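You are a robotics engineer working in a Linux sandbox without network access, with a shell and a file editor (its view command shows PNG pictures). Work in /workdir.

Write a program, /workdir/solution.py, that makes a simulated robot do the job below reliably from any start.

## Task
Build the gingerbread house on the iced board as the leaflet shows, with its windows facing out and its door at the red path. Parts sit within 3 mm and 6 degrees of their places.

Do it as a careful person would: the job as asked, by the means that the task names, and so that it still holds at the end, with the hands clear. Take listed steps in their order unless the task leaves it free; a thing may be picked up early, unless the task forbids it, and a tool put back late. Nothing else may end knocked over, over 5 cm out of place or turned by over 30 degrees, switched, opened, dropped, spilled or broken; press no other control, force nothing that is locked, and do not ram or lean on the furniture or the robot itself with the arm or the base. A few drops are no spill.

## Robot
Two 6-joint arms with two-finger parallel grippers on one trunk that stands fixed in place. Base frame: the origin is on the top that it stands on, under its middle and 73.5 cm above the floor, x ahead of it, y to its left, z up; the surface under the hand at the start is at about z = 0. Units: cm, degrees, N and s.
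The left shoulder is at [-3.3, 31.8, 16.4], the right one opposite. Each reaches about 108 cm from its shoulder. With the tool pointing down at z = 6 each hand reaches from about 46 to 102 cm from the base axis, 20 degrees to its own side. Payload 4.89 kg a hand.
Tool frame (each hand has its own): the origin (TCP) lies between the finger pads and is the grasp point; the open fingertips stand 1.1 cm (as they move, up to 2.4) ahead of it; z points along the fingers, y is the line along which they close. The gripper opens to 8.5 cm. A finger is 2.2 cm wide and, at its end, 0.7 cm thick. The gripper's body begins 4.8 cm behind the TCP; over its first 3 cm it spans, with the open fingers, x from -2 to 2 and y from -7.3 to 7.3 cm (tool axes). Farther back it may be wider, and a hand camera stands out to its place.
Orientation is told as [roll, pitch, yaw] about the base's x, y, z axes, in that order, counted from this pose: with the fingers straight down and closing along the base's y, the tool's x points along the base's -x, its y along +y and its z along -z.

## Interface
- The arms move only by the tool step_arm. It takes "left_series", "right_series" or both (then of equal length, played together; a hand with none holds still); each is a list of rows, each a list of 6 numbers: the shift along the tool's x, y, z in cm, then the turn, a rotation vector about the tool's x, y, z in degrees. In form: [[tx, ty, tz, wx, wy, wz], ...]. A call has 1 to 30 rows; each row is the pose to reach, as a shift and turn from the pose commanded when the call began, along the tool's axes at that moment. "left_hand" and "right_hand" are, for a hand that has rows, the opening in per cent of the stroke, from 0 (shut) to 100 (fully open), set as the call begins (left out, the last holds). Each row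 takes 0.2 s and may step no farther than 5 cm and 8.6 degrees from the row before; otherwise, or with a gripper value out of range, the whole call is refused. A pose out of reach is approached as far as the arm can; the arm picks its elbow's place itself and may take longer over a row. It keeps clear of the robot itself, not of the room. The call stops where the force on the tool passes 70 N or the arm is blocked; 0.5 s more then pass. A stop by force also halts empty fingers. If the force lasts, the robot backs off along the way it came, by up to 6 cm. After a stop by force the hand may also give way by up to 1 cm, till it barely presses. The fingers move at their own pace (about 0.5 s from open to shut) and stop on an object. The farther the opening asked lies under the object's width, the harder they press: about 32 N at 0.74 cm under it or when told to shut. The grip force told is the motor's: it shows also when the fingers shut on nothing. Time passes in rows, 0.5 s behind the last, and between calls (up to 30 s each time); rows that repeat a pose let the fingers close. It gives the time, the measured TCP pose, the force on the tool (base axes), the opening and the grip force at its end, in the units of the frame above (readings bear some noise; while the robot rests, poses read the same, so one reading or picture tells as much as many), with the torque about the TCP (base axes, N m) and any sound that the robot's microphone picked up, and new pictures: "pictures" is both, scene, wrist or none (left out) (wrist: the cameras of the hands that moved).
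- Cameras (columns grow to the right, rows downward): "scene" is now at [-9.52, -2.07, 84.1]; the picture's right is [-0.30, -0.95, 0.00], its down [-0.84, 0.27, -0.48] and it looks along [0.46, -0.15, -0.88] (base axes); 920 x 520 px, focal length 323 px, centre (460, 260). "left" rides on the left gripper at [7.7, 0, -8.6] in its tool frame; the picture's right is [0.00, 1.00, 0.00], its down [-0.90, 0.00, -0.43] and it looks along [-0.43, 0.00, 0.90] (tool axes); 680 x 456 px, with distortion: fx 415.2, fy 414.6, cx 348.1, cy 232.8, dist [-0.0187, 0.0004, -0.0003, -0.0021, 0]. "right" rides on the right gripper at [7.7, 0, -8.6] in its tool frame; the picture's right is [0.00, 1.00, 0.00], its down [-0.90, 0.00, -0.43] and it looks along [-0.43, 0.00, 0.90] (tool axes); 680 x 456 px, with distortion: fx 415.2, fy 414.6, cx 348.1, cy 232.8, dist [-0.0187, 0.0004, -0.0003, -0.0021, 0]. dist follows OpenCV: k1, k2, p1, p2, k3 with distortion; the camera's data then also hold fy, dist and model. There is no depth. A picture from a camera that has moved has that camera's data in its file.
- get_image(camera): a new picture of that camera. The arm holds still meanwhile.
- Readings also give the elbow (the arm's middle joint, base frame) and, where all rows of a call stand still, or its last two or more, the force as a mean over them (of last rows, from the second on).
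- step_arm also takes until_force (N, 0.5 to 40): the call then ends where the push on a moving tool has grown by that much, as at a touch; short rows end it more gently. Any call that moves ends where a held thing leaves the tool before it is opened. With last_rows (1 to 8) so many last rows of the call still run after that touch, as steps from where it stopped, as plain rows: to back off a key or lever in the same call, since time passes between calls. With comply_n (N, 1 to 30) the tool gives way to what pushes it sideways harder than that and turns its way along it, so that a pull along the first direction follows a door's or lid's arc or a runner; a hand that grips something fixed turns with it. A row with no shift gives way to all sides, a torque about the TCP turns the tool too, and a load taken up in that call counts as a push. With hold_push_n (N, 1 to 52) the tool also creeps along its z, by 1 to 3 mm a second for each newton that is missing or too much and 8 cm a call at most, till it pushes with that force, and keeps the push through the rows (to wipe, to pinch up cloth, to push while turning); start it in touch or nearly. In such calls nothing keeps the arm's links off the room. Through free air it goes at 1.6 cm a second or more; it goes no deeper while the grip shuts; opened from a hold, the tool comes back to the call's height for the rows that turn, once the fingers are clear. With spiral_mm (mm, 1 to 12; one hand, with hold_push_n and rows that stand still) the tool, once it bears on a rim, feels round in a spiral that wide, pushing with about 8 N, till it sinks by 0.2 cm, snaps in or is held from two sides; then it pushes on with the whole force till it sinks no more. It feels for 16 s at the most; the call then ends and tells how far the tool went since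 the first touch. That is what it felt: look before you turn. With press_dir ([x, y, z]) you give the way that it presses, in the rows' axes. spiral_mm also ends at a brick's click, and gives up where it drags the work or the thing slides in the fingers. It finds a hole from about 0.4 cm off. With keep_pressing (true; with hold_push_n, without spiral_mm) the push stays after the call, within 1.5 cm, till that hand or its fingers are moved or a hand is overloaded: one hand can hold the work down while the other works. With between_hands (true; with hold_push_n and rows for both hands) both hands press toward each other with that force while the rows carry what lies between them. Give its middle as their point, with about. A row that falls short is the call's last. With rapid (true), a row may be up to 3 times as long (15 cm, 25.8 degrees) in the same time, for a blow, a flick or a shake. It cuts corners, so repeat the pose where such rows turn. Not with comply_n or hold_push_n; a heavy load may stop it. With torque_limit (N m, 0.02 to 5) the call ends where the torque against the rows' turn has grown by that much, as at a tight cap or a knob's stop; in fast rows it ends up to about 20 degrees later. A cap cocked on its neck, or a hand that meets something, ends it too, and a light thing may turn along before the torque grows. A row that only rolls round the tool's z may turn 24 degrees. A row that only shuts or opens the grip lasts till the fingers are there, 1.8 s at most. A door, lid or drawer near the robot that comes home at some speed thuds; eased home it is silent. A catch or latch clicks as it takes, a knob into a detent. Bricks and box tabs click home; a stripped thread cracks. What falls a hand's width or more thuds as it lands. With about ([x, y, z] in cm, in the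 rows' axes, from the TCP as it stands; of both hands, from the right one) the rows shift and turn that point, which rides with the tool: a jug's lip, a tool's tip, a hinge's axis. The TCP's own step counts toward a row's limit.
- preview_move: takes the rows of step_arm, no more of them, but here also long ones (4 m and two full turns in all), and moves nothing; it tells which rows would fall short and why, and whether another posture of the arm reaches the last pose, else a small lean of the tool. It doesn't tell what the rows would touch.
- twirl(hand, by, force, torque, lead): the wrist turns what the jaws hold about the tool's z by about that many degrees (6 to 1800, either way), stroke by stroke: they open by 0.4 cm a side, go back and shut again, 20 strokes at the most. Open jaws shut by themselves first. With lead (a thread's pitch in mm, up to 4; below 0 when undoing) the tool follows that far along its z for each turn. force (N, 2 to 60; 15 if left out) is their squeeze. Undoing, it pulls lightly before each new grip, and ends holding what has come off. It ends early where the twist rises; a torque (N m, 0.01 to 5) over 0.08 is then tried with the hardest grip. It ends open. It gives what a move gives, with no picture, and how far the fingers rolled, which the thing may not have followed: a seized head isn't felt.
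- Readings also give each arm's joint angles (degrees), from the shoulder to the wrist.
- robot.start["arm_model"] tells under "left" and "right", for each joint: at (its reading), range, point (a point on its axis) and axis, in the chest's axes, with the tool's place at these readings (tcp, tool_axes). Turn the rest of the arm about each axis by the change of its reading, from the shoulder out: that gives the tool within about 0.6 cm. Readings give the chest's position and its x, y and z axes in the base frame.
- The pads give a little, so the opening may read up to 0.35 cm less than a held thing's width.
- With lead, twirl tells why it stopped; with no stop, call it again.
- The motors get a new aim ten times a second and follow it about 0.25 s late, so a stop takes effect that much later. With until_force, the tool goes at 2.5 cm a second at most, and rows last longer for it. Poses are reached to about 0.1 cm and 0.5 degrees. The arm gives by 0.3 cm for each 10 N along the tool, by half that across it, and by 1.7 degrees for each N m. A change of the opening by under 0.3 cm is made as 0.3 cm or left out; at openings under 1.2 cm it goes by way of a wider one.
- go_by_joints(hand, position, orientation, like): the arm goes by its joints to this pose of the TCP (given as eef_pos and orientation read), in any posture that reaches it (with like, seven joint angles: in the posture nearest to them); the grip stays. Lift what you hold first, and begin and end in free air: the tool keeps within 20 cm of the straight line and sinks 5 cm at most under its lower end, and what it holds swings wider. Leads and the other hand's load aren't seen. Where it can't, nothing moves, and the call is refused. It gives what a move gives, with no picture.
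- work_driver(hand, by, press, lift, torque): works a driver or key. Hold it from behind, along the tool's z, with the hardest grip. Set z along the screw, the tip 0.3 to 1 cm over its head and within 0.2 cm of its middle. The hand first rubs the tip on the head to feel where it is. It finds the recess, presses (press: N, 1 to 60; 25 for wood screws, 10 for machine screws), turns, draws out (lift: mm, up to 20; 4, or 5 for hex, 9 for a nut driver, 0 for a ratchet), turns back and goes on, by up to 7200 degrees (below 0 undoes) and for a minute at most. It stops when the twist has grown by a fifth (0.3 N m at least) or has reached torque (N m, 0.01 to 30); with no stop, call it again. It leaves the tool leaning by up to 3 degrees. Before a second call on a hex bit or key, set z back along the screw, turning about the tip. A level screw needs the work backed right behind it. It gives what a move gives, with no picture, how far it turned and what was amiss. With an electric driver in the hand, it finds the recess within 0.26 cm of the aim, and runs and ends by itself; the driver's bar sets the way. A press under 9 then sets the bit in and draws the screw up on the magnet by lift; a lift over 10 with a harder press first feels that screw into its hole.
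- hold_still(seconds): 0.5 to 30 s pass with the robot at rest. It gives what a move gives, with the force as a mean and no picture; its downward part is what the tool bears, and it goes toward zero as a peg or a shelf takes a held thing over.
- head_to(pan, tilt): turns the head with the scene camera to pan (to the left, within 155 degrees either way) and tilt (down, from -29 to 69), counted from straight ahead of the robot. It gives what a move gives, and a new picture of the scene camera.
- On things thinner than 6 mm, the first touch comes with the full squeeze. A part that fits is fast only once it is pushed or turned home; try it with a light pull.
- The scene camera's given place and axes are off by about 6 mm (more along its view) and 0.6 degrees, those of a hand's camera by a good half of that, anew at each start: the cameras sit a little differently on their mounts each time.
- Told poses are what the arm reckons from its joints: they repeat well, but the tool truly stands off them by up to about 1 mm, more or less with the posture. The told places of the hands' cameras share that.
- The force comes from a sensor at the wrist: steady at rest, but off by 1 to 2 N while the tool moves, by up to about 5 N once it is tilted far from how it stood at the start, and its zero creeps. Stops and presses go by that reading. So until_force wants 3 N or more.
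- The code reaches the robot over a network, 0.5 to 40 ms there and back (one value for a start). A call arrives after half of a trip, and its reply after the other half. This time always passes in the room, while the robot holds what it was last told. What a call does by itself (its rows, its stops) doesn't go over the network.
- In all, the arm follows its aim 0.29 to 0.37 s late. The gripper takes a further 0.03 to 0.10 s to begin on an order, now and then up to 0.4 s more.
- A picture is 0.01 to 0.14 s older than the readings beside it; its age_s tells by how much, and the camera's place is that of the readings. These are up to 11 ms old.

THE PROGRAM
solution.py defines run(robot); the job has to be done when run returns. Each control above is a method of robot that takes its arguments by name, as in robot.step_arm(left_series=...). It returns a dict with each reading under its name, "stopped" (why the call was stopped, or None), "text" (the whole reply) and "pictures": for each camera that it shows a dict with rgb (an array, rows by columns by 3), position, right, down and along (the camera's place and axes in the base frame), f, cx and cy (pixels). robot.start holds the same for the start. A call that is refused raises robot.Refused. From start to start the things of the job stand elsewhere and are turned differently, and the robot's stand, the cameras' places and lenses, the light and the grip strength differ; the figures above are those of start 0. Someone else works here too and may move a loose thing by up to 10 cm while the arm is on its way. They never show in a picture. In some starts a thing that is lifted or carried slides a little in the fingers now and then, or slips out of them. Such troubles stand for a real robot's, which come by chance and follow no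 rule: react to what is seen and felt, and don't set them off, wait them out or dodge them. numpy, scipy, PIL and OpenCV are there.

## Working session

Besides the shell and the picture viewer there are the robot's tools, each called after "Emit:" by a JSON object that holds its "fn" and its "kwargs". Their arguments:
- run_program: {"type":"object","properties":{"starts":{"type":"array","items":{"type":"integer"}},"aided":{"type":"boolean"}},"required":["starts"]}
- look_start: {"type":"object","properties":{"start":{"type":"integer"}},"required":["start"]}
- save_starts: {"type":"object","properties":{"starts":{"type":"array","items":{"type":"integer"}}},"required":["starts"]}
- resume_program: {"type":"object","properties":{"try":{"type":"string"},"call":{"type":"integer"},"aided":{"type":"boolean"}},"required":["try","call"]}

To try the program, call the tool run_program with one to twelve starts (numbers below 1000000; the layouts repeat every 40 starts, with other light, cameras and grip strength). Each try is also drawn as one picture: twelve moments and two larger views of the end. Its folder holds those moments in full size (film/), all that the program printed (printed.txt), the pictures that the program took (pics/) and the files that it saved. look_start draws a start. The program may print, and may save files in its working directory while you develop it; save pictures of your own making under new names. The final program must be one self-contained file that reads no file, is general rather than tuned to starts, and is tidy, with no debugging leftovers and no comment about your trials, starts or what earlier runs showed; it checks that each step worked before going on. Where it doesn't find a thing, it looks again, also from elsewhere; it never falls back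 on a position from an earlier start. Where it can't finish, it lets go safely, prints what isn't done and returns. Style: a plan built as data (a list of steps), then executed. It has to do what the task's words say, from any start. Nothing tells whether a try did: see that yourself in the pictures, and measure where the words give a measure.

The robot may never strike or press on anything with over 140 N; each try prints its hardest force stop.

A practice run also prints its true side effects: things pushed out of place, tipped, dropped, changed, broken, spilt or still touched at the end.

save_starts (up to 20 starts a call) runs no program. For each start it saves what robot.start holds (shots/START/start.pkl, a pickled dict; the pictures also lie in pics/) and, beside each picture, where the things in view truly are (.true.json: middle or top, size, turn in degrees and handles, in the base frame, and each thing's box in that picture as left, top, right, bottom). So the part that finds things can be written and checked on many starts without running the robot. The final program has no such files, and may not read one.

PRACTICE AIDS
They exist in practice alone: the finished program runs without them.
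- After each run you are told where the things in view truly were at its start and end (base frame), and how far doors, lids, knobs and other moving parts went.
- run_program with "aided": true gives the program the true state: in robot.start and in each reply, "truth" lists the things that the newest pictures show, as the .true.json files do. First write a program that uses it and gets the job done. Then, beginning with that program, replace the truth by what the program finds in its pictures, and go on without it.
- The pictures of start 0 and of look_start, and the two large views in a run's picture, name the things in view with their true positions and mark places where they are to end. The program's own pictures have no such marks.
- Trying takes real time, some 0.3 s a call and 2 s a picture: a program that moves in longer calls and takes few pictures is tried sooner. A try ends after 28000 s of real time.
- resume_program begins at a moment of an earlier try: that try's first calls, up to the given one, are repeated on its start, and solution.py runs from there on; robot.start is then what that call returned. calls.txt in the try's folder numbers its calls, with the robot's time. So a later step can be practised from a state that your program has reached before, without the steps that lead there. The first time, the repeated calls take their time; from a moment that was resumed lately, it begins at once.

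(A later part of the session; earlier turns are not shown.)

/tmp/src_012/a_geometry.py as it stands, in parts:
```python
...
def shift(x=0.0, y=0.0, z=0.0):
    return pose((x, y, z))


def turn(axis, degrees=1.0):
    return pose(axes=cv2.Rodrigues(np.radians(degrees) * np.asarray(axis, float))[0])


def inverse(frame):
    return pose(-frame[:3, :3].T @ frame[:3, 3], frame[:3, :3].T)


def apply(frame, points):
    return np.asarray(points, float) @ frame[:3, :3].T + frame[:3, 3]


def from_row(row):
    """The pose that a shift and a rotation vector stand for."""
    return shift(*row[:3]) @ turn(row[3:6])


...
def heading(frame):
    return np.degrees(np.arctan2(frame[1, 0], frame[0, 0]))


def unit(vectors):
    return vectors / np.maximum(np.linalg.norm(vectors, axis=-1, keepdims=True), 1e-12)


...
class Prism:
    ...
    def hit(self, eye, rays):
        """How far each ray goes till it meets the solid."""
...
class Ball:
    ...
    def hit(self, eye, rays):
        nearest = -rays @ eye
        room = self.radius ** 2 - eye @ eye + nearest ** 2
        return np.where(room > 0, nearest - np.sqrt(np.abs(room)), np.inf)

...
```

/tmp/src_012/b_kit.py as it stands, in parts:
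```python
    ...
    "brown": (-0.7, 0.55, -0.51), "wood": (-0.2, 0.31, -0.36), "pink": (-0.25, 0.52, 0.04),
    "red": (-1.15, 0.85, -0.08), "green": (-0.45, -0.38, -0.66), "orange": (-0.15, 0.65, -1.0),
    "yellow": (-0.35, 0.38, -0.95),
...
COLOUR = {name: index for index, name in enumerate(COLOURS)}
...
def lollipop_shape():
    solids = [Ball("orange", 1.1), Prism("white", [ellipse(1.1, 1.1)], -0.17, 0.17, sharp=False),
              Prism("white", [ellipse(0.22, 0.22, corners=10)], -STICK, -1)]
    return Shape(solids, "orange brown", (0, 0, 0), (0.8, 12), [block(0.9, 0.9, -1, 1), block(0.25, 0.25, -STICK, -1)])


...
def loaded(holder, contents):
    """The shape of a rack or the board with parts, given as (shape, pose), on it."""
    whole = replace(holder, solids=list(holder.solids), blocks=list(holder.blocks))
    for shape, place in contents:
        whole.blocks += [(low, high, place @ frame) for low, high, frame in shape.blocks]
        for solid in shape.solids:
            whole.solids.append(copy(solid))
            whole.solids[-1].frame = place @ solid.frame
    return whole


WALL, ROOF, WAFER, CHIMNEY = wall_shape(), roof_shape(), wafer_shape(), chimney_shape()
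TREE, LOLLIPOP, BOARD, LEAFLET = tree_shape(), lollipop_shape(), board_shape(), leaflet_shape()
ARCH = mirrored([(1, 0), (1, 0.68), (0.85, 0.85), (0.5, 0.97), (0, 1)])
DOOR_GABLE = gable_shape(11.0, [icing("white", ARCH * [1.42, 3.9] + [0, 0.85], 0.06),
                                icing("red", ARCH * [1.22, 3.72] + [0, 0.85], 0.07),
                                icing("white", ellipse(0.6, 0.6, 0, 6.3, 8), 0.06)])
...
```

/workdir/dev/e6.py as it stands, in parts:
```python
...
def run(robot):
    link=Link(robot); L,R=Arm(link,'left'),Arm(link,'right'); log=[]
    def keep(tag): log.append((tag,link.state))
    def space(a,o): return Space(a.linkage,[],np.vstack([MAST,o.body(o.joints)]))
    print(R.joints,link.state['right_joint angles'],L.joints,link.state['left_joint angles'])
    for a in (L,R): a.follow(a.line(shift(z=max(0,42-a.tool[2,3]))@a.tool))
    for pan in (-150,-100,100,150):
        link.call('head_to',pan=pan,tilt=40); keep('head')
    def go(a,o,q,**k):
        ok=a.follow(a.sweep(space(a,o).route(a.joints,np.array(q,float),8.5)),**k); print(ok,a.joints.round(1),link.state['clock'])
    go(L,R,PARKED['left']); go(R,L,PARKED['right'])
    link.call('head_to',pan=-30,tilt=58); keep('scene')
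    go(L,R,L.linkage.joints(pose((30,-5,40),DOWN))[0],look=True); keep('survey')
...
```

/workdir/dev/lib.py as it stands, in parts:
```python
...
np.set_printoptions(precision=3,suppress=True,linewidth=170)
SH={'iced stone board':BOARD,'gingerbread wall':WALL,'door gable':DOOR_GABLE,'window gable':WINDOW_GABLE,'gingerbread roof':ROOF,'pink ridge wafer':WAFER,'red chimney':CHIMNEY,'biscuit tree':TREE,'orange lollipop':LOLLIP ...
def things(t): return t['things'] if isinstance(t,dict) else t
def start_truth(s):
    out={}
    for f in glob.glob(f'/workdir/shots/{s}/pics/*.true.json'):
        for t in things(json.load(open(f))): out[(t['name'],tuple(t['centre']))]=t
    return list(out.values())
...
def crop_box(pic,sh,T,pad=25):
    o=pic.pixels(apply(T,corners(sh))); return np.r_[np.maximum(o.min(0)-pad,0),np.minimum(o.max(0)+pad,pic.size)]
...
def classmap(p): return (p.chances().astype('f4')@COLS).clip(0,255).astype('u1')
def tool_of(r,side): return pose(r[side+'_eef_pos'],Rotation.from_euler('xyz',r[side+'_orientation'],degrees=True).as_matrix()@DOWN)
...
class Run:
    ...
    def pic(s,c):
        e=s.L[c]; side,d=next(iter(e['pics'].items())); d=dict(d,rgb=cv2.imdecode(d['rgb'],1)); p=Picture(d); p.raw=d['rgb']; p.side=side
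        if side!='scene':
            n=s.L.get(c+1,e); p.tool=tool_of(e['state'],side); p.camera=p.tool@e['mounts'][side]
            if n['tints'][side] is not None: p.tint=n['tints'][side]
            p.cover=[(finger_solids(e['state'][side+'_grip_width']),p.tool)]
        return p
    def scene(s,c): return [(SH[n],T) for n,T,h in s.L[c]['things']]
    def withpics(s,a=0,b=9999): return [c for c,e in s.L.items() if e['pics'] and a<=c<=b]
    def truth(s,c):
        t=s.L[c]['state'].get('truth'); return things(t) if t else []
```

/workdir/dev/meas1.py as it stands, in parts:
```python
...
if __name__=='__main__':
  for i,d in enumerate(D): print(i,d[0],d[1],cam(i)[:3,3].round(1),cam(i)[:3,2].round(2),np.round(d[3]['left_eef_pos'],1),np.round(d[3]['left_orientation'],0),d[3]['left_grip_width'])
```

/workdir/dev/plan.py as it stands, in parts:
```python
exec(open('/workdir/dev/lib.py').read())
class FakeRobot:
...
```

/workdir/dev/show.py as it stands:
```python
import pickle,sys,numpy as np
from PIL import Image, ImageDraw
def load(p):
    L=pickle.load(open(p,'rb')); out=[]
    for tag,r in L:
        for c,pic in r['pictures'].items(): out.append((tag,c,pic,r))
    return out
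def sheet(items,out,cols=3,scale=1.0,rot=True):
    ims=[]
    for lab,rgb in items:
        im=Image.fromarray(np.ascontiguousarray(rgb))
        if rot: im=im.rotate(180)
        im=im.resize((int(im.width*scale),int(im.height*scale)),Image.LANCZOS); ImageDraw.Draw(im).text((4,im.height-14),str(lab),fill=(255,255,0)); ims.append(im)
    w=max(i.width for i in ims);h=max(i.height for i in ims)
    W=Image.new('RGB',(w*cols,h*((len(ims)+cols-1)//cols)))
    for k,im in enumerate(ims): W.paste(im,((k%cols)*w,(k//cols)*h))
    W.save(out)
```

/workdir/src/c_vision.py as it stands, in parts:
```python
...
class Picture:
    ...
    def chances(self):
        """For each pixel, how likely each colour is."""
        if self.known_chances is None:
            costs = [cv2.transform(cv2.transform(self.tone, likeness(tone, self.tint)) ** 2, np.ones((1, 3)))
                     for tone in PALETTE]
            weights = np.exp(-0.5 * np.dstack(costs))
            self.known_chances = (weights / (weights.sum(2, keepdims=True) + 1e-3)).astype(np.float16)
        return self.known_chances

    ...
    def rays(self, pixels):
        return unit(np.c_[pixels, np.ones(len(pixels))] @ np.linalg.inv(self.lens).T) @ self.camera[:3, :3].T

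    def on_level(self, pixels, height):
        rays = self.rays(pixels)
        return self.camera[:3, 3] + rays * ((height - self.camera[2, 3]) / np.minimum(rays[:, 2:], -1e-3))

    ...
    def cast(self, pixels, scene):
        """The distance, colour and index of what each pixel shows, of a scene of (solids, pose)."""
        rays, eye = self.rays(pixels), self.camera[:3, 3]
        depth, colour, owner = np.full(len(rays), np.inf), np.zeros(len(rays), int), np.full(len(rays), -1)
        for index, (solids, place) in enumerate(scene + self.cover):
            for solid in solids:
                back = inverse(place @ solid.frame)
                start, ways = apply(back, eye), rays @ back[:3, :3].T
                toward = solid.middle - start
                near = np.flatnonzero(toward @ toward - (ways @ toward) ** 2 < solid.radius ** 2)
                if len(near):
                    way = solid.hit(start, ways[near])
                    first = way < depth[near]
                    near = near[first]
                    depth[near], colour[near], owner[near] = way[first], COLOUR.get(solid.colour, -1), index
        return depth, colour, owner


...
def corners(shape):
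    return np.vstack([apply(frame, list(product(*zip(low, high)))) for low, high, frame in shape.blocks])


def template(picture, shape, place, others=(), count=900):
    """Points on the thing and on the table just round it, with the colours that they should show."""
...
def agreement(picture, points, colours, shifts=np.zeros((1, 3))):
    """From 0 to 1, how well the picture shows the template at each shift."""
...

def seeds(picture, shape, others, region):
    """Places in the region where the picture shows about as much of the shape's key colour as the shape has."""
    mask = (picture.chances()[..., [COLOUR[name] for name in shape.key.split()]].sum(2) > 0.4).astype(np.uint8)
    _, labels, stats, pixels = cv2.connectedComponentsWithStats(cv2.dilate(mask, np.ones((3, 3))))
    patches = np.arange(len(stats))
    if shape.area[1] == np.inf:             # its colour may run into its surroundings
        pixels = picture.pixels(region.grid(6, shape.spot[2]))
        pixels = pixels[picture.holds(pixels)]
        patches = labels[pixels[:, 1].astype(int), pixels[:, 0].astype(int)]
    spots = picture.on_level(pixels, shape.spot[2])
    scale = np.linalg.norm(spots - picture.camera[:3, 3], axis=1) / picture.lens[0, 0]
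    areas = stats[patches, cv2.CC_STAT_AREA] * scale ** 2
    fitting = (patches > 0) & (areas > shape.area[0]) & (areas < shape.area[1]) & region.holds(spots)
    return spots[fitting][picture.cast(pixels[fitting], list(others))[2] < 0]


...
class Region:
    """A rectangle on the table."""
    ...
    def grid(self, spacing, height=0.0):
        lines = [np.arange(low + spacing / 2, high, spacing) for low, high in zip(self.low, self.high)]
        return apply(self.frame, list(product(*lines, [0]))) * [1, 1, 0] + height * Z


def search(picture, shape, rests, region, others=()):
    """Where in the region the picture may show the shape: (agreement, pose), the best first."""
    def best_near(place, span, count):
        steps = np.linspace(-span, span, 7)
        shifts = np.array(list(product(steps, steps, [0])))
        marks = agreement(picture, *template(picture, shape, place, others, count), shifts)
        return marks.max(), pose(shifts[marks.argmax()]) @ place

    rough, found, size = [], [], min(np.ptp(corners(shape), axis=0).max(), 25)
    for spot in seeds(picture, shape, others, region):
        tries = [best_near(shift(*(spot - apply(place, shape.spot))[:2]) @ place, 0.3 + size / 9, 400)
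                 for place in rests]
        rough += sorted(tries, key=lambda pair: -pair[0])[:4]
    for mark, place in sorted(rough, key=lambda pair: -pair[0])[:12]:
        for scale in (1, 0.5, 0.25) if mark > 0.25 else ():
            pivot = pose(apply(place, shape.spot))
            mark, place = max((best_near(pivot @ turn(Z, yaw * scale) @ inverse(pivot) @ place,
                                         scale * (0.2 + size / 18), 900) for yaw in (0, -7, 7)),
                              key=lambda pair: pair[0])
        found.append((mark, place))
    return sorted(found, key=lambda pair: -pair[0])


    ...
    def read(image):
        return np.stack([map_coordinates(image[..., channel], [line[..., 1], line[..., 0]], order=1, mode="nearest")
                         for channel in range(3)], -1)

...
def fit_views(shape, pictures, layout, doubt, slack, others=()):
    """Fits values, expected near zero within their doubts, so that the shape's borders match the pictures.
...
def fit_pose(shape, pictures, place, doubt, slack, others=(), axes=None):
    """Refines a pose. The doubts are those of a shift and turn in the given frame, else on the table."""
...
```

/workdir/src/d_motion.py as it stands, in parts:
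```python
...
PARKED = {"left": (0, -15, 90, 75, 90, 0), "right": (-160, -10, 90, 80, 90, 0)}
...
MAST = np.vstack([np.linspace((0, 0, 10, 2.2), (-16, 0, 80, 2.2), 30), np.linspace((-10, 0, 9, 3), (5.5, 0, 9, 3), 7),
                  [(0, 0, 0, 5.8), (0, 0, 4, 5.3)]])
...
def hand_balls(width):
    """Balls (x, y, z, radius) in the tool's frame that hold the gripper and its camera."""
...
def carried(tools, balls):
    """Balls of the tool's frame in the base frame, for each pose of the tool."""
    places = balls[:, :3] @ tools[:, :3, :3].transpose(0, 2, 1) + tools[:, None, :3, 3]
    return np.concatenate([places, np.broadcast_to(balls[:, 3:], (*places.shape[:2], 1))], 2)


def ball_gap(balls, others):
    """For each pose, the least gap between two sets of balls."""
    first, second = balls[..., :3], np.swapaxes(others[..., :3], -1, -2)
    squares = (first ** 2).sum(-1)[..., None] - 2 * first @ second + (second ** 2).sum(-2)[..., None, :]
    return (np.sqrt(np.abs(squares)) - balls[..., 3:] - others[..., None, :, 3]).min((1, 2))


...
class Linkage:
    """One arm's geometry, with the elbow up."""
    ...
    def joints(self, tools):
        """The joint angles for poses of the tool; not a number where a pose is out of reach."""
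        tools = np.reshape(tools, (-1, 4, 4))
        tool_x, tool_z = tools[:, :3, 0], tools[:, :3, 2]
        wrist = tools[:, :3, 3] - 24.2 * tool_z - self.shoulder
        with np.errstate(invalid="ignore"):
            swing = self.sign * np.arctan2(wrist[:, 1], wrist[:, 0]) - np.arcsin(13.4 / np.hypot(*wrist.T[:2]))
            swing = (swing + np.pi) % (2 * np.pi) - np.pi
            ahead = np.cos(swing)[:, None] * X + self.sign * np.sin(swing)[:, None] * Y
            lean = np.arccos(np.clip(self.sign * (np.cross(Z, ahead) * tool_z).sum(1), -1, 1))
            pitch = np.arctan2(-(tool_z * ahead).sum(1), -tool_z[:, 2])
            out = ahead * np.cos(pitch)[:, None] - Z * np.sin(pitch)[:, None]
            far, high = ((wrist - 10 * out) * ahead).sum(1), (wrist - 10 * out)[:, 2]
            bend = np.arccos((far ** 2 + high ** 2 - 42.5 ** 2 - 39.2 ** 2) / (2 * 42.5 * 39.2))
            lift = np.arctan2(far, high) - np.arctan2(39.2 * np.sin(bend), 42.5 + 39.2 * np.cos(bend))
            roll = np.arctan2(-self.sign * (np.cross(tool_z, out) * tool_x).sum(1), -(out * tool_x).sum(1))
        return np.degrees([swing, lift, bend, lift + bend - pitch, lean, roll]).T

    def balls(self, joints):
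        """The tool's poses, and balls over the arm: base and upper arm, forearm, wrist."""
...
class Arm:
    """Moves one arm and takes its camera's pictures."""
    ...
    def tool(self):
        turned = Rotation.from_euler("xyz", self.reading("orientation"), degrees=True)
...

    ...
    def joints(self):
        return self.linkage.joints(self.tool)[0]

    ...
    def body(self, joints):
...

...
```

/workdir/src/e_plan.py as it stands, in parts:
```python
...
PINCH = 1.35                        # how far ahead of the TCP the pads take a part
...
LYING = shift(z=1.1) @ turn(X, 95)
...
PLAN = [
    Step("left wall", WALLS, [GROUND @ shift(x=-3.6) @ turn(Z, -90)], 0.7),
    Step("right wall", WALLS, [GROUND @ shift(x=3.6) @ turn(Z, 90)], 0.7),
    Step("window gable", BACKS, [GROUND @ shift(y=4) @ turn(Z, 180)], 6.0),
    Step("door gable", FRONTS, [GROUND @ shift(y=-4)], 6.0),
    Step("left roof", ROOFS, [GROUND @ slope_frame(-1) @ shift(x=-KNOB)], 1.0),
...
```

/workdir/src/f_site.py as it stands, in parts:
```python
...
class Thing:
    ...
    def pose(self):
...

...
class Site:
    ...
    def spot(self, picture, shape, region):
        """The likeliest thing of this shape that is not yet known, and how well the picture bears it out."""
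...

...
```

View /tmp/a.png

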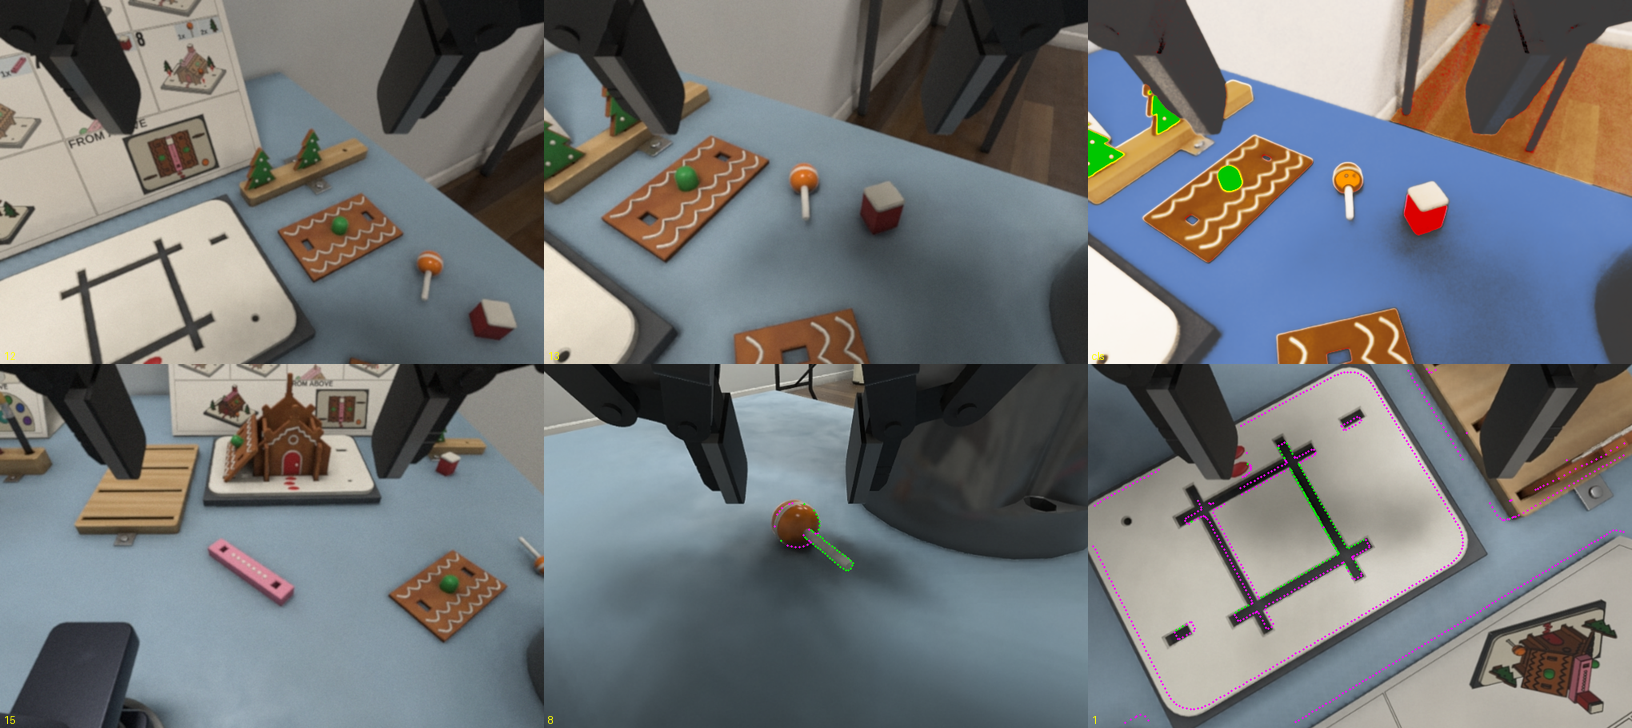

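```bash
cd /workdir && python - <<'E'
exec(open('/workdir/dev/lib.py').read())
R=Run('013_start8')
for c in (894,):
    e=R.L[c]; print(e['state']['text'][:420]); print(e['state']['left_joint angles'],e['state']['right_joint angles'],e['state']['left_eef_pos'],e['state']['left_orientation'])
    L,Rr=Linkage('left'),Linkage('right'); T=tool_of(e['state'],'left'); q=L.joints(T); print(q)
    t,*links=L.balls(q); hand=carried(t,hand_balls(4.2)); t2,*l2=Rr.balls(np.array([PARKED['right']])); body=np.hstack(l2)[0]
    print('hand',ball_gap(hand,body),'links',[ball_gap(l,body) for l in links],'mast',ball_gap(np.hstack(links+[hand]),MAST))
for c in range(890,923):
    if 'out of reach' in R.L[c]['state']['text']: print(c,R.L[c]['state']['text'][:200].replace('\n',' '))
R=Run('013_start6'); p=R.pic(13); sc=[(s.solids,T) for s,T in R.scene(13)]
print([t for t in R.truth(13) if 'lolli' in t['name']])
rests=[turn(Z,y)@LYING for y in range(0,360,20)]
reg=Region(shift(30,-42),(-14,-14),(14,14))
for m,P in search(p,LOLLIPOP,rests,reg,sc)[:5]:
    Q,f=fit_pose(LOLLIPOP,[p],P,(1,1,.2,.4,.4,5),.5,sc); Q2,f2=fit_pose(LOLLIPOP,[p],P,(1,1,.2,6,6,5),.5,sc)
    print(round(m,2),P[:3,3],round(heading(P)),f.share,f.count,f2.share,f2.values,agreement(p,*template(p,LOLLIPOP,Q2,sc,2500)))
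for r in ('013_start0','013_start10','013_start11','013_start15','013_start8'):
    R=Run(r); print([(T[:3,3],round(heading(T),1)) for s,T in R.scene(60) if s is LEAFLET],[t['centre'] for t in start_truth(int(r[9:])) if 'gingerbread leaflet' in t['name']])
E
```

```text
clock: 1938.6
left_eef_pos: [19.61, -44.27, 5.71]
left_orientation: [0.1, -29.8, -136.0]
left_contact_force: [0.7, 0.3, -2.2]
left_moment: [-0.15, 0.24, 0.06]
left_grip_width: 4.22
left_finger_force: 0.1
left_joint angles: [64.6, 54.1, 0.0, 60.6, 125.1, 61.9, -68.9]
left_elbow: [20.21, 10.62, 41.29]
left hand out of reach, approached as far as the arm can: row 2 (row 2: the arm would meet the robot's body; short by 0
[64.6, 54.1, 0.0, 60.6, 125.1, 61.9, -68.9] [-160.4, -10.3, 0.0, 90.3, 80.1, 89.8, -0.3] [19.61, -44.27, 5.71] [0.1, -29.8, -136.0]
[[ 64.546  54.127  60.597 125.153  61.926 -68.813]]
hand [3.197] links [array([34.831]), array([25.452]), array([10.925])] mast [6.261]
894 clock: 1938.6 left_eef_pos: [19.61, -44.27, 5.71] left_orientation: [0.1, -29.8, -136.0] left_contact_force: [0.7, 0.3, -2.2] left_moment: [-0.15, 0.24, 0.06] left_grip_width: 4.22 left_finger_force: 
898 clock: 1949.3 left_eef_pos: [19.53, -44.52, 5.46] left_orientation: [-1.0, -28.7, -136.7] left_contact_force: [0.4, 0.1, -1.6] left_moment: [-0.09, 0.15, 0.05] left_grip_width: 4.22 left_finger_force:
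902 clock: 1959.5 left_eef_pos: [19.59, -44.46, 5.69] left_orientation: [-0.6, -28.8, -136.9] left_contact_force: [0.8, 0.5, -2.5] left_moment: [-0.19, 0.25, 0.07] left_grip_width: 4.22 left_finger_force:
906 clock: 1970.0 left_eef_pos: [19.57, -44.44, 5.66] left_orientation: [-1.3, -28.5, -136.5] left_contact_force: [0.8, 0.5, -1.9] left_moment: [-0.17, 0.22, 0.05] left_grip_width: 4.22 left_finger_force:
910 clock: 1980.5 left_eef_pos: [19.68, -44.38, 5.86] left_orientation: [-0.8, -28.8, -137.3] left_contact_force: [0.7, 0.3, -2.0] left_moment: [-0.13, 0.21, 0.07] left_grip_width: 4.22 left_finger_force:
914 clock: 1991.1 left_eef_pos: [19.58, -44.42, 5.69] left_orientation: [-0.8, -28.4, -137.3] left_contact_force: [0.5, 0.4, -1.7] left_moment: [-0.15, 0.19, 0.08] left_grip_width: 4.22 left_finger_force:
918 clock: 2001.6 left_eef_pos: [19.62, -44.49, 5.62] left_orientation: [-0.7, -28.4, -137.3] left_contact_force: [0.9, 0.4, -1.9] left_moment: [-0.15, 0.23, 0.05] left_grip_width: 4.22 left_finger_force:
922 clock: 2012.1 left_eef_pos: [19.56, -44.38, 5.77] left_orientation: [-0.9, -28.0, -136.7] left_contact_force: [1.4, 0.6, -1.6] left_moment: [-0.14, 0.27, 0.03] left_grip_width: 4.22 left_finger_force:
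[{'name': 'orange lollipop', 'centre': [30.4, -41.4, 1.2], 'size': [2.2, 2.2, 5.4], 'yaw': 30.0, 'tilt': 95, 'foot_top_z': [-0.5, 2.9]}]
0.55 [ 31.189 -41.723   1.1  ] 156 0.16279069767441862 43 0.16279069767441862 [-0.153 -0.196  0.017 -0.    -0.    -0.   ] [0.516]
0.55 [ 31.189 -42.135   1.1  ] -5 0.18604651162790697 43 0.18604651162790697 [-0.073  0.117 -0.021  0.069  0.003 -0.07 ] [0.524]
0.54 [ 30.777 -41.772   1.1  ] -15 0.22727272727272727 44 0.22727272727272727 [-0.046  0.342 -0.011  0.    -0.    -0.   ] [0.499]
0.54 [ 31.098 -42.045   1.1  ] 176 0.18604651162790697 43 0.18604651162790697 [-0.061  0.074  0.009 -0.    -0.    -0.   ] [0.519]
[(array([ 61.649, -11.24 ,   0.003]), np.float64(-89.9))] [[61.5, -13.7, 13.3]]
[(array([ 57.702, -11.3  ,  -0.062]), np.float64(-90.8))] [[57.8, -11.2, 13.3]]
[(array([ 62.157, -16.061,   0.633]), np.float64(-90.4))] [[62.9, -16.0, 13.3]]
[(array([ 62.83 , -15.152,   0.234]), np.float64(-90.2))] [[63.0, -15.4, 13.3]]
[(array([ 61.633, -27.884,  -0.178]), np.float64(-87.6))] [[60.6, -28.3, 13.3]]
```

```bash
cd /workdir && python - <<'E'
exec(open('/workdir/dev/lib.py').read())
R=Run('013_start8'); e=R.L[894]
L,Rr=Linkage('left'),Linkage('right'); T=tool_of(e['state'],'left'); q=L.joints(T)
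t,*links=L.balls(q); hb=hand_balls(4.2); hand=carried(t,hb)[0]; t2,*l2=Rr.balls(np.array([PARKED['right']])); body=np.hstack(l2)[0]
D=np.linalg.norm(hand[:,None,:3]-body[None,:,:3],axis=2)-hand[:,3:]-body[:,3]
for j in np.argsort(D.min(0))[:4]: i=D[:,j].argmin(); print(j,body[j],hb[i],hand[i],D[i,j])
print(e['state']['text'][330:700])
R=Run('013_start6'); p=R.pic(13); sc=[(s.solids,T) for s,T in R.scene(13)]
reg=Region(shift(30,-42),(-14,-14),(14,14)); S=seeds(p,LOLLIPOP,sc,reg); print(S)
steps=np.linspace(-1.2,1.2,13); sh=np.array(list(product(steps,steps,[0])))
for y in range(0,70,10):
    P=pose(S[0]*[1,1,0])@turn(Z,y)@LYING; pts,col=template(p,LOLLIPOP,P,sc,900); m=agreement(p,pts,col,sh); print(y,m.max().round(2),sh[m.argmax()],np.bincount(col))
P=pose(S[0]*[1,1,0])@turn(Z,30)@LYING
b=crop_box(p,LOLLIPOP,P,20).astype(int)
ims=[cv2.resize(x[b[1]:b[3],b[0]:b[2]],None,fx=5,fy=5,interpolation=0) for x in (p.rgb.clip(0,255).astype('u1'),classmap(p))]
Image.fromarray(np.hstack(ims)).save('/tmp/a.png')
E
```

```text
1 [  6.   -42.     7.39   6.8 ] [-1.2  -4.85 -2.75  0.65] [ 16.469 -40.555   8.685   0.65 ] 3.196993128136401
2 [  6.   -42.    12.39   6.8 ] [-1.2  -5.16 -3.7   0.65] [ 16.592 -40.003   9.509   0.65 ] 3.70652847451185
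0 [  6.   -42.     2.39   6.8 ] [-0.74 -2.45  1.88  0.37] [ 16.775 -43.607   4.443   0.37 ] 3.9156404761973986
4 [  7.71  -46.698  16.39    6.5  ] [-4.1 -0.7 -9.6  1.8] [ 19.984 -42.912  16.077   1.8  ] 4.5487393551028745
ached as far as the arm can: row 2 (row 2: the arm would meet the robot's body; short by 0.5 cm and 0.0 degrees)
right_eef_pos: [-28.13, -68.48, 40.87]
right_orientation: [0.2, -0.1, -160.1]
right_contact_force: [-0.4, 0.3, 0.6]
right_moment: [-0.02, 0.0, 0.01]
right_grip_width: 2.01
right_finger_force: 0.1
right_joint angles: [-160.4, -10.3, 0.0, 90.3, 80.1, 89.8, -0
[[ 31.444 -42.604   0.   ]]
0 0.53 [-0.2  0.6  0. ] [399  54   0   0   0   0   0   0 104]
10 0.48 [-0.6  0.6  0. ] [313  63   0   0   0   0   0   0 133]
20 0.47 [-0.8  0.6  0. ] [355  89   0   0   0   0   0   0 190]
30 0.53 [-0.6  0.8  0. ] [319 110   0   0   0   0   0   0 235]
40 0.52 [-0.2  0.8  0. ] [347  90   0   0   0   0   0   0 202]
50 0.47 [-0.2  0.8  0. ] [309  65   0   0   0   0   0   0 136]
60 0.52 [-0.2  0.4  0. ] [411  52   0   0   0   0   0   0 110]
```

View /tmp/a.png

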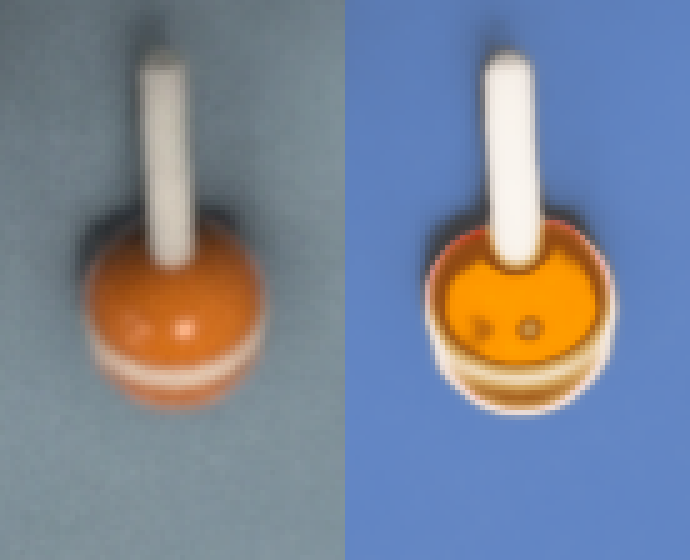

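```bash
cd /workdir && python - <<'E'
def sub(f,a,b,n=1):
    s=open(f).read(); assert s.count(a)>=1,(f,a); open(f,'w').write(s.replace(a,b,n))
V='src/c_vision.py'
sub(V,'''                back = inverse(place @ solid.frame)
                start, ways = apply(back, eye), rays @ back[:3, :3].T
                toward = solid.middle - start
                near = np.flatnonzero(toward @ toward - (ways @ toward) ** 2 < solid.radius ** 2)
                if len(near):
                    way = solid.hit(start, ways[near])
                    first = way < depth[near]
''','''                frame = place @ solid.frame
                toward = apply(frame, solid.middle) - eye
                near = np.flatnonzero(toward @ toward - (rays @ toward) ** 2 < solid.radius ** 2)
                if len(near):
                    back = np.linalg.inv(frame)
                    ways = rays[near] @ back[:3, :3].T
                    way = solid.hit(apply(back, eye), unit(ways)) / np.linalg.norm(ways, axis=1)
                    first = (way < depth[near]) & (way >= 0)
''')
sub(V,'''            self.known_chances = (weights / (weights.sum(2, keepdims=True) + 1e-3)).astype(np.float16)
''','''            weights /= weights.sum(2, keepdims=True) + 1e-3
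            weights[..., COLOUR["orange"]] += weights[..., COLOUR["brown"]]     # as it looks in shade
            self.known_chances = weights.astype(np.float16)
''')
sub(V,'def seeds(picture, shape, others, region):','def seeds(picture, shape, height, others, region):')
sub(V,'region.grid(6, shape.spot[2])','region.grid(6, height)')
sub(V,'picture.on_level(pixels, shape.spot[2])','picture.on_level(pixels, height)')
sub(V,'for spot in seeds(picture, shape, others, region):','for spot in seeds(picture, shape, apply(rests[0], shape.spot)[2], others, region):')
sub('src/b_kit.py','"orange brown"','"orange"')
s=open(V).read()
s+='''

def fit_held(shape, pictures, place, pinch, doubt, thinned, others):
    """How a held part has slid about the pinch, as a row, and the share of its borders that bear that out.

    The pads flatten the part, so it is fitted as thinner by about the given share.
    """
    def fit_from(start):
        def layout(row):
            squeezed = from_row(start + row[:6]) @ np.diag([1, 1 - thinned + row[6], 1, 1])
            return [(pinch @ squeezed @ inverse(pinch) @ place, each.camera) for each in pictures]

        fit = fit_views(shape, pictures, layout, [*doubt, 0.01 + 0.5 * thinned], 0.6, others)
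        return start + fit.values[:6], fit.share

    best = fit_from(np.zeros(6))
    for z, pitch in ((0.7, 0), (1.4, 0), (0.3, 9), (0.3, -9), (-0.6, 0)) if best[1] < 0.75 else ():
        row, share = fit_from(np.array([0, 0, z, 0, pitch, 0]))
        best = (row, share) if share > best[1] + 0.05 else best
    return best
'''
open(V,'w').write(s)
E
cat > dev/t8.py <<'E'
exec(open('/workdir/dev/lib.py').read())
KIND={s.kind.shape:s.kind for s in PLAN}
class FakeArm:
    def __init__(s,e,side): s.linkage=Linkage(side); s.tool=tool_of(e['state'],side); s.width=e['state'][side+'_grip_width']; s.joints=s.linkage.joints(s.tool)[0]
    cover=Arm.cover
def truth_off(R,c,name,sh,T,tool):
    near=[t for t in R.truth(c) if t['name']==name]
    if not near: return None
    cc=corners(sh); mid=apply(T,(cc.min(0)+cc.max(0))/2); t=min(near,key=lambda t:np.linalg.norm(t['centre']-mid))
    return (t['centre']-mid)@tool[:3,:3],t['tilt']
for run in sys.argv[1:]:
    R=Run(run); seen=0; last=None
    for c in R.withpics():
        e=R.L[c]; held=[(i,n,T,h) for i,(n,T,h) in enumerate(e['things']) if h in('left','right')]
        if not held: seen=0; last=None; continue
        i,name,T,side=held[0]; sh=SH[name]; k=KIND[sh]; arm=FakeArm(e,side); p=R.pic(c)
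        if p.side==side: last=p; mode='own'
        else: mode='both'
        if seen>=2 or (mode=='own' and seen>=1) or last is None: continue
        seen+=1
        others=[(s.solids,t) for j,(s,t) in enumerate(R.scene(c)) if j!=i]; pics=[last]
        if mode=='both':
            p.cover=p.cover+arm.cover(); bi=[j for j,t in enumerate(e['things']) if t[0]=='iced stone board'][0]; Bp=e['things'][bi][1]
            whole=loaded(BOARD,[(SH[n],inverse(Bp)@t) for n,t,h in e['things'] if h=='iced stone board'])
            oth=[(SH[n].solids,t) for n,t,h in e['things'] if h!='iced stone board' and n!='iced stone board']
            Q,f=fit_pose(whole,[p],Bp,(0.15,0.15,0.12,0.15,0.15,0.3),.3,oth); p.camera=Bp@inverse(Q)@p.camera
            pics=[p,last]
            if np.abs(last.tool-arm.tool).max()>.05: pics=[p]; mode='w'
        pinch=arm.tool@shift(z=PINCH); out=''
        for P in ([pics,pics[:1]] if mode=='both' else [pics]):
            row,share=fit_held(sh,P,T,pinch,np.maximum(k.play*[.3,0,.4,3,5,3],.06),0.12/k.thickness*(k.hold>5),others)
            T2=pinch@from_row(row*k.play)@inverse(pinch)@T; tr=truth_off(R,c,name,sh,T2,arm.tool)
            out+=f" | {np.round(row,2)[[0,2,3,4,5]]} s{share:.2f} res {np.round(tr[0],2) if tr else ''}"
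        print(run[9:],c,name[-6:],mode,out)
E
python dev/t8.py 013_start11 013_start8 | sed 's/  */ /g' | head -60
```

```text
11 38 d wall own | [-0.11 0.03 -0.01 1.31 0.01] s0.86 res [-0.02 0.03 0.03]
11 43 d wall both | [-0.08 -0.03 -0.01 0.87 -0.01] s0.82 res [0.01 0.02 0.07] | [-0.09 -0.02 -0. 0.78 0. ] s0.83 res [0.02 0.02 0.05]
11 57 d wall own | [ 0.01 -0.01 0.01 0.59 -0.01] s0.90 res [-0.06 -0.03 0.06]
11 61 d wall both | [ 0.07 -0.11 0. -0.78 0. ] s0.78 res [-0.11 -0.01 0.08] | [ 0.04 -0.04 0. -0.33 0. ] s0.98 res [-0.09 -0.01 0.02]
11 79 gable own | [-0.08 -0.02 -0.01 0.77 0.01] s0.86 res [-0.04 0.02 0.05]
11 82 gable both | [-0.05 -0.09 -0. 0.61 0.01] s0.89 res [-0.1 -0.02 0.11] | [-0.04 -0.06 0.01 0.67 0. ] s0.91 res [-0.11 -0.02 0.07]
11 96 gable own | [ 0. 0.04 -0.01 0.07 0.01] s0.87 res [-0.01 0.06 -0.04]
11 99 gable both | [-0. -0.03 0. 0.21 0. ] s0.84 res [ 0.01 0. -0.02] | [ 0.01 -0.01 0. 0.13 0. ] s0.89 res [ 0. 0. -0.03]
11 113 d roof own | [ 0.05 -0.09 -1.5 -0.66 0.13] s0.92 res [-0.15 -0. 0.12]
11 116 d roof both | [ 0.13 -0.83 2.45 0.49 1.49] s0.88 res [-0. 0.08 0.01] | [ 0.21 -0.82 2.67 0.51 0.69] s0.91 res [-0.07 0.09 -0. ]
11 131 d roof own | [-0.03 -0.07 -0.26 0.68 0.46] s0.97 res [-0.07 -0.06 0.09]
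11 135 d roof both | [-0.01 -0.98 -2.93 7.01 1.45] s0.95 res [-0.02 -0.04 0.13] | [-0.04 -0.94 -0.6 2.04 -0.27] s0.30 res [0.15 0.02 0.12]
11 151 wafer own | [ 0.02 -0.05 -0. -1.29 0.04] s0.85 res [ 0.05 0.08 -0.02]
11 155 wafer both | [ 0.02 -0.1 0.01 -0.61 0.06] s0.87 res [0.01 0.03 0.01] | [ 0.04 -0.1 0.01 -0.58 0. ] s0.94 res [-0.01 0.03 0.02]
11 170 himney own | [-0.17 0.18 0. -0.44 -0. ] s0.97 res [ 0.2 -0.01 -0.14]
11 175 himney both | [ 0.02 -0.01 0. 0.16 -0. ] s0.79 res [ 0.11 -0.03 -0.09] | [ 0.21 -0.18 0. -2.13 -0. ] s0.94 res [-0.05 -0.03 0.08]
11 189 t tree own | [ 0.15 -0.38 0. -0.76 -0. ] s0.58 res [-0.23 0.01 0.39]
11 192 t tree both | [-0.12 0.12 0. 0.16 -0. ] s0.85 res [ 0.04 0.03 -0.02] | [-0.12 0.12 0. 0.16 -0. ] s0.97 res [ 0.04 0.03 -0.03]
11 205 t tree own | [ 0. -0.15 -0. 2.09 0. ] s0.85 res [-0.14 -0.05 0.21]
11 208 t tree both | [-0.05 0.03 0. 0.65 -0. ] s0.87 res [ 0.06 -0.02 0. ] | [-0.06 0.02 0. 0.84 0. ] s0.93 res [ 0.07 -0.02 0.02]
11 225 llipop own | [ 0.14 0.03 -0.49 -7.2 -0.49] s0.77 res [-0.13 0.01 0.12]
11 229 llipop both | [ 0.1 0.07 0.28 -4.78 -0.16] s0.64 res [-0.07 -0.02 0.06] | [ 0.09 0.08 0.46 -3.88 -0.92] s0.95 res [-0.08 -0. 0.07]
8 49 d wall own | [-0.09 0.11 -0. 1.38 0.02] s0.85 res [ 0.01 0.05 -0.11]
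8 52 d wall both | [-0.02 -0.08 0. 0.51 0.03] s0.88 res [0.03 0.04 0.06] | [-0.02 -0.07 0. 0.54 0. ] s0.96 res [0.03 0.04 0.05]
8 169 d wall own | [-0.12 -0.04 -0.02 0.76 0.03] s0.76 res [-0.01 0.07 0.05]
8 172 d wall both | [-0.09 -0.06 0.02 0.29 0.03] s0.88 res [0.08 0.04 0.07] | [-0.09 -0.05 0. 0.29 0. ] s0.98 res [0.08 0.04 0.07]
8 186 d wall own | [ 0.11 -0.15 -0. -0.95 0.02] s0.93 res [ 0. -0.13 0.07]
8 189 d wall both | [ 0.15 -0.05 -0.01 -0.89 0.02] s0.89 res [-0.03 0.02 0.02] | [ 0.11 -0.01 -0. -0.6 0.01] s0.98 res [-0. 0.02 -0.02]
8 202 gable own | [ 0.04 -0.09 0.02 2.44 -0. ] s0.76 res [-0.14 0.09 0.03]
8 206 gable both | [-0.16 -0.07 -0. 1.18 -0. ] s0.93 res [ 0.13 -0.09 0.01] | [-0.07 -0.08 -0. 0.66 0.01] s0.91 res [ 0.05 -0.09 0.02]
8 220 gable own | [ 0.01 -0.17 -0. 0.12 0.01] s0.88 res [ 0.02 -0.11 0.02]
8 224 gable both | [ 0.07 -0.1 0.01 -0.34 0.02] s0.66 res [-0.06 -0.06 -0.04] | [ 0.07 -0.09 0.01 -0.35 0.01] s0.96 res [-0.06 -0.06 -0.05]
8 243 d roof own | [ 0.04 0.11 -1.51 -1.46 0.02] s0.88 res [ 0. 0.06 -0.24]
8 247 d roof both | [ 0.27 -0.38 -0.31 -0.33 1.83] s0.89 res [-0.08 -0.1 -0.24] | [ 0.11 -0.13 0.2 0.34 0.93] s0.81 res [ 0.06 -0.09 -0.48]
8 262 d roof own | [-0.14 0.29 -4.18 4.59 -1.08] s0.90 res [-0.02 -0.17 -0.01]
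8 266 d roof both | [ 0.3 -0.22 -3.52 -0.01 -1.04] s0.85 res [-0.05 -0.15 -0.03] | [ 0.2 -0.25 -1. 1.6 -0.76] s0.87 res [ 0.02 -0.09 -0. ]
8 329 d roof own | [-0.04 0.08 -0.53 -0.3 -0.13] s0.94 res [-0.04 -0.03 -0.09]
8 334 d roof both | [ 0.35 -0.41 -0.55 -0.38 1.63] s0.90 res [-0.09 -0.06 0.01] | [ 0.15 -0.12 0.41 0.61 0.74] s0.81 res [ 0.08 -0.03 -0.29]
8 396 d roof own | [ 0.01 0.06 -0.6 -0.42 -0.03] s0.93 res [ 0.01 -0.1 -0.1 ]
8 400 d roof both | [ 0.19 -0.29 0.27 0.52 0.96] s0.81 res [ 0.12 -0.02 -0.1 ] | [ 0.16 -0.11 0.38 0.71 0.95] s0.78 res [ 0.15 -0.02 -0.28]
8 455 d roof own | [-0.07 0.14 -0.03 -0.11 -0.03] s0.86 res [ 0.09 -0.09 -0.22]
8 458 d roof both | [ 0.25 -0.65 0.21 -0.12 -0.05] s0.93 res [ 0.09 -0.07 -0.01] | [-0.12 -0.36 -0.01 -0.66 -0.52] s0.98 res [ 0.48 -0.07 -0.3 ]
8 520 d roof own | [ 0.01 -0.03 -0.45 0.96 -0.17] s0.93 res [ 0.09 0.01 -0.06]
8 523 d roof both | [ 0.26 -0.6 -0.44 1.02 -1.59] s0.79 res [ 0.05 -0.02 0.15] | [ 0.24 -0.6 -0.73 0.95 -1.17] s0.93 res [ 0.07 -0.02 0.15]
8 537 d roof own | [-0. -0.09 -0.87 1.13 -0.46] s0.74 res [0.07 0.03 0.03]
8 540 d roof both | [ 0.11 0.2 8.11 -3.15 0.17] s0.79 res [ 0.08 -0. 0.04] | [ 0.13 0.21 8.23 -3.23 0.44] s0.97 res [0.06 0. 0.03]
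8 602 d roof own | [ 0.02 -0.07 -0.54 0.86 -0.2 ] s0.93 res [ 0.09 0.04 -0.01]
8 605 d roof both | [ 0.02 0.32 4.14 -0.48 0.08] s0.54 res [ 0.09 -0.12 -0.06] | [0.02 0.4 4.75 0.3 0.75] s0.73 res [ 0.08 -0.11 -0.14]
8 667 d roof own | [-0.02 -0.04 -0.45 0.82 -0.33] s0.93 res [ 0.07 0.03 -0.08]
8 670 d roof both | [ 0.22 -0.65 -0.7 1.25 -1.58] s0.76 res [ 0.05 -0.01 0.15] | [ 0.19 -0.65 -0.75 1.24 -1.42] s0.98 res [ 0.08 -0.01 0.15]
8 686 wafer own | [-0.01 0.07 -0. -0.33 -0.02] s0.97 res [ 0.09 0.04 -0.1 ]
8 701 himney own | [-0. 0.05 -0. -0.26 0. ] s1.00 res [ 0.15 -0.11 -0.13]
8 705 himney both | [ 0.21 -0.28 -0. -1.25 0. ] s0.97 res [-0.07 0.08 0.14] | [-0.02 -0.1 0. -0.35 -0. ] s0.92 res [ 0.15 0.08 -0.04]
8 719 t tree own | [-0.11 0.58 0. -0.62 -0. ] s0.58 res [ 0.07 -0.08 -0.64]
8 723 t tree both | [-0.12 -0.12 0. -1.42 -0. ] s0.79 res [ 0.1 -0.08 0.08] | [-0.12 -0.12 0. -1.51 0. ] s1.00 res [ 0.1 -0.08 0.08]
8 742 t tree own | [ 0.23 0.27 0. -1.08 -0. ] s0.83 res [-0.36 -0. 0.57]
8 778 t tree both | [-0.08 0.78 -0. 0.71 -0. ] s0.81 res [-0.05 0.06 0.01] | [ 0.09 0.87 -0. 0.02 0. ] s1.00 res [-0.22 0.06 -0.08]
8 883 t tree own | [-0.01 -0.14 -0. 2.24 0. ] s0.83 res [-0.14 -0.01 0.09]
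```

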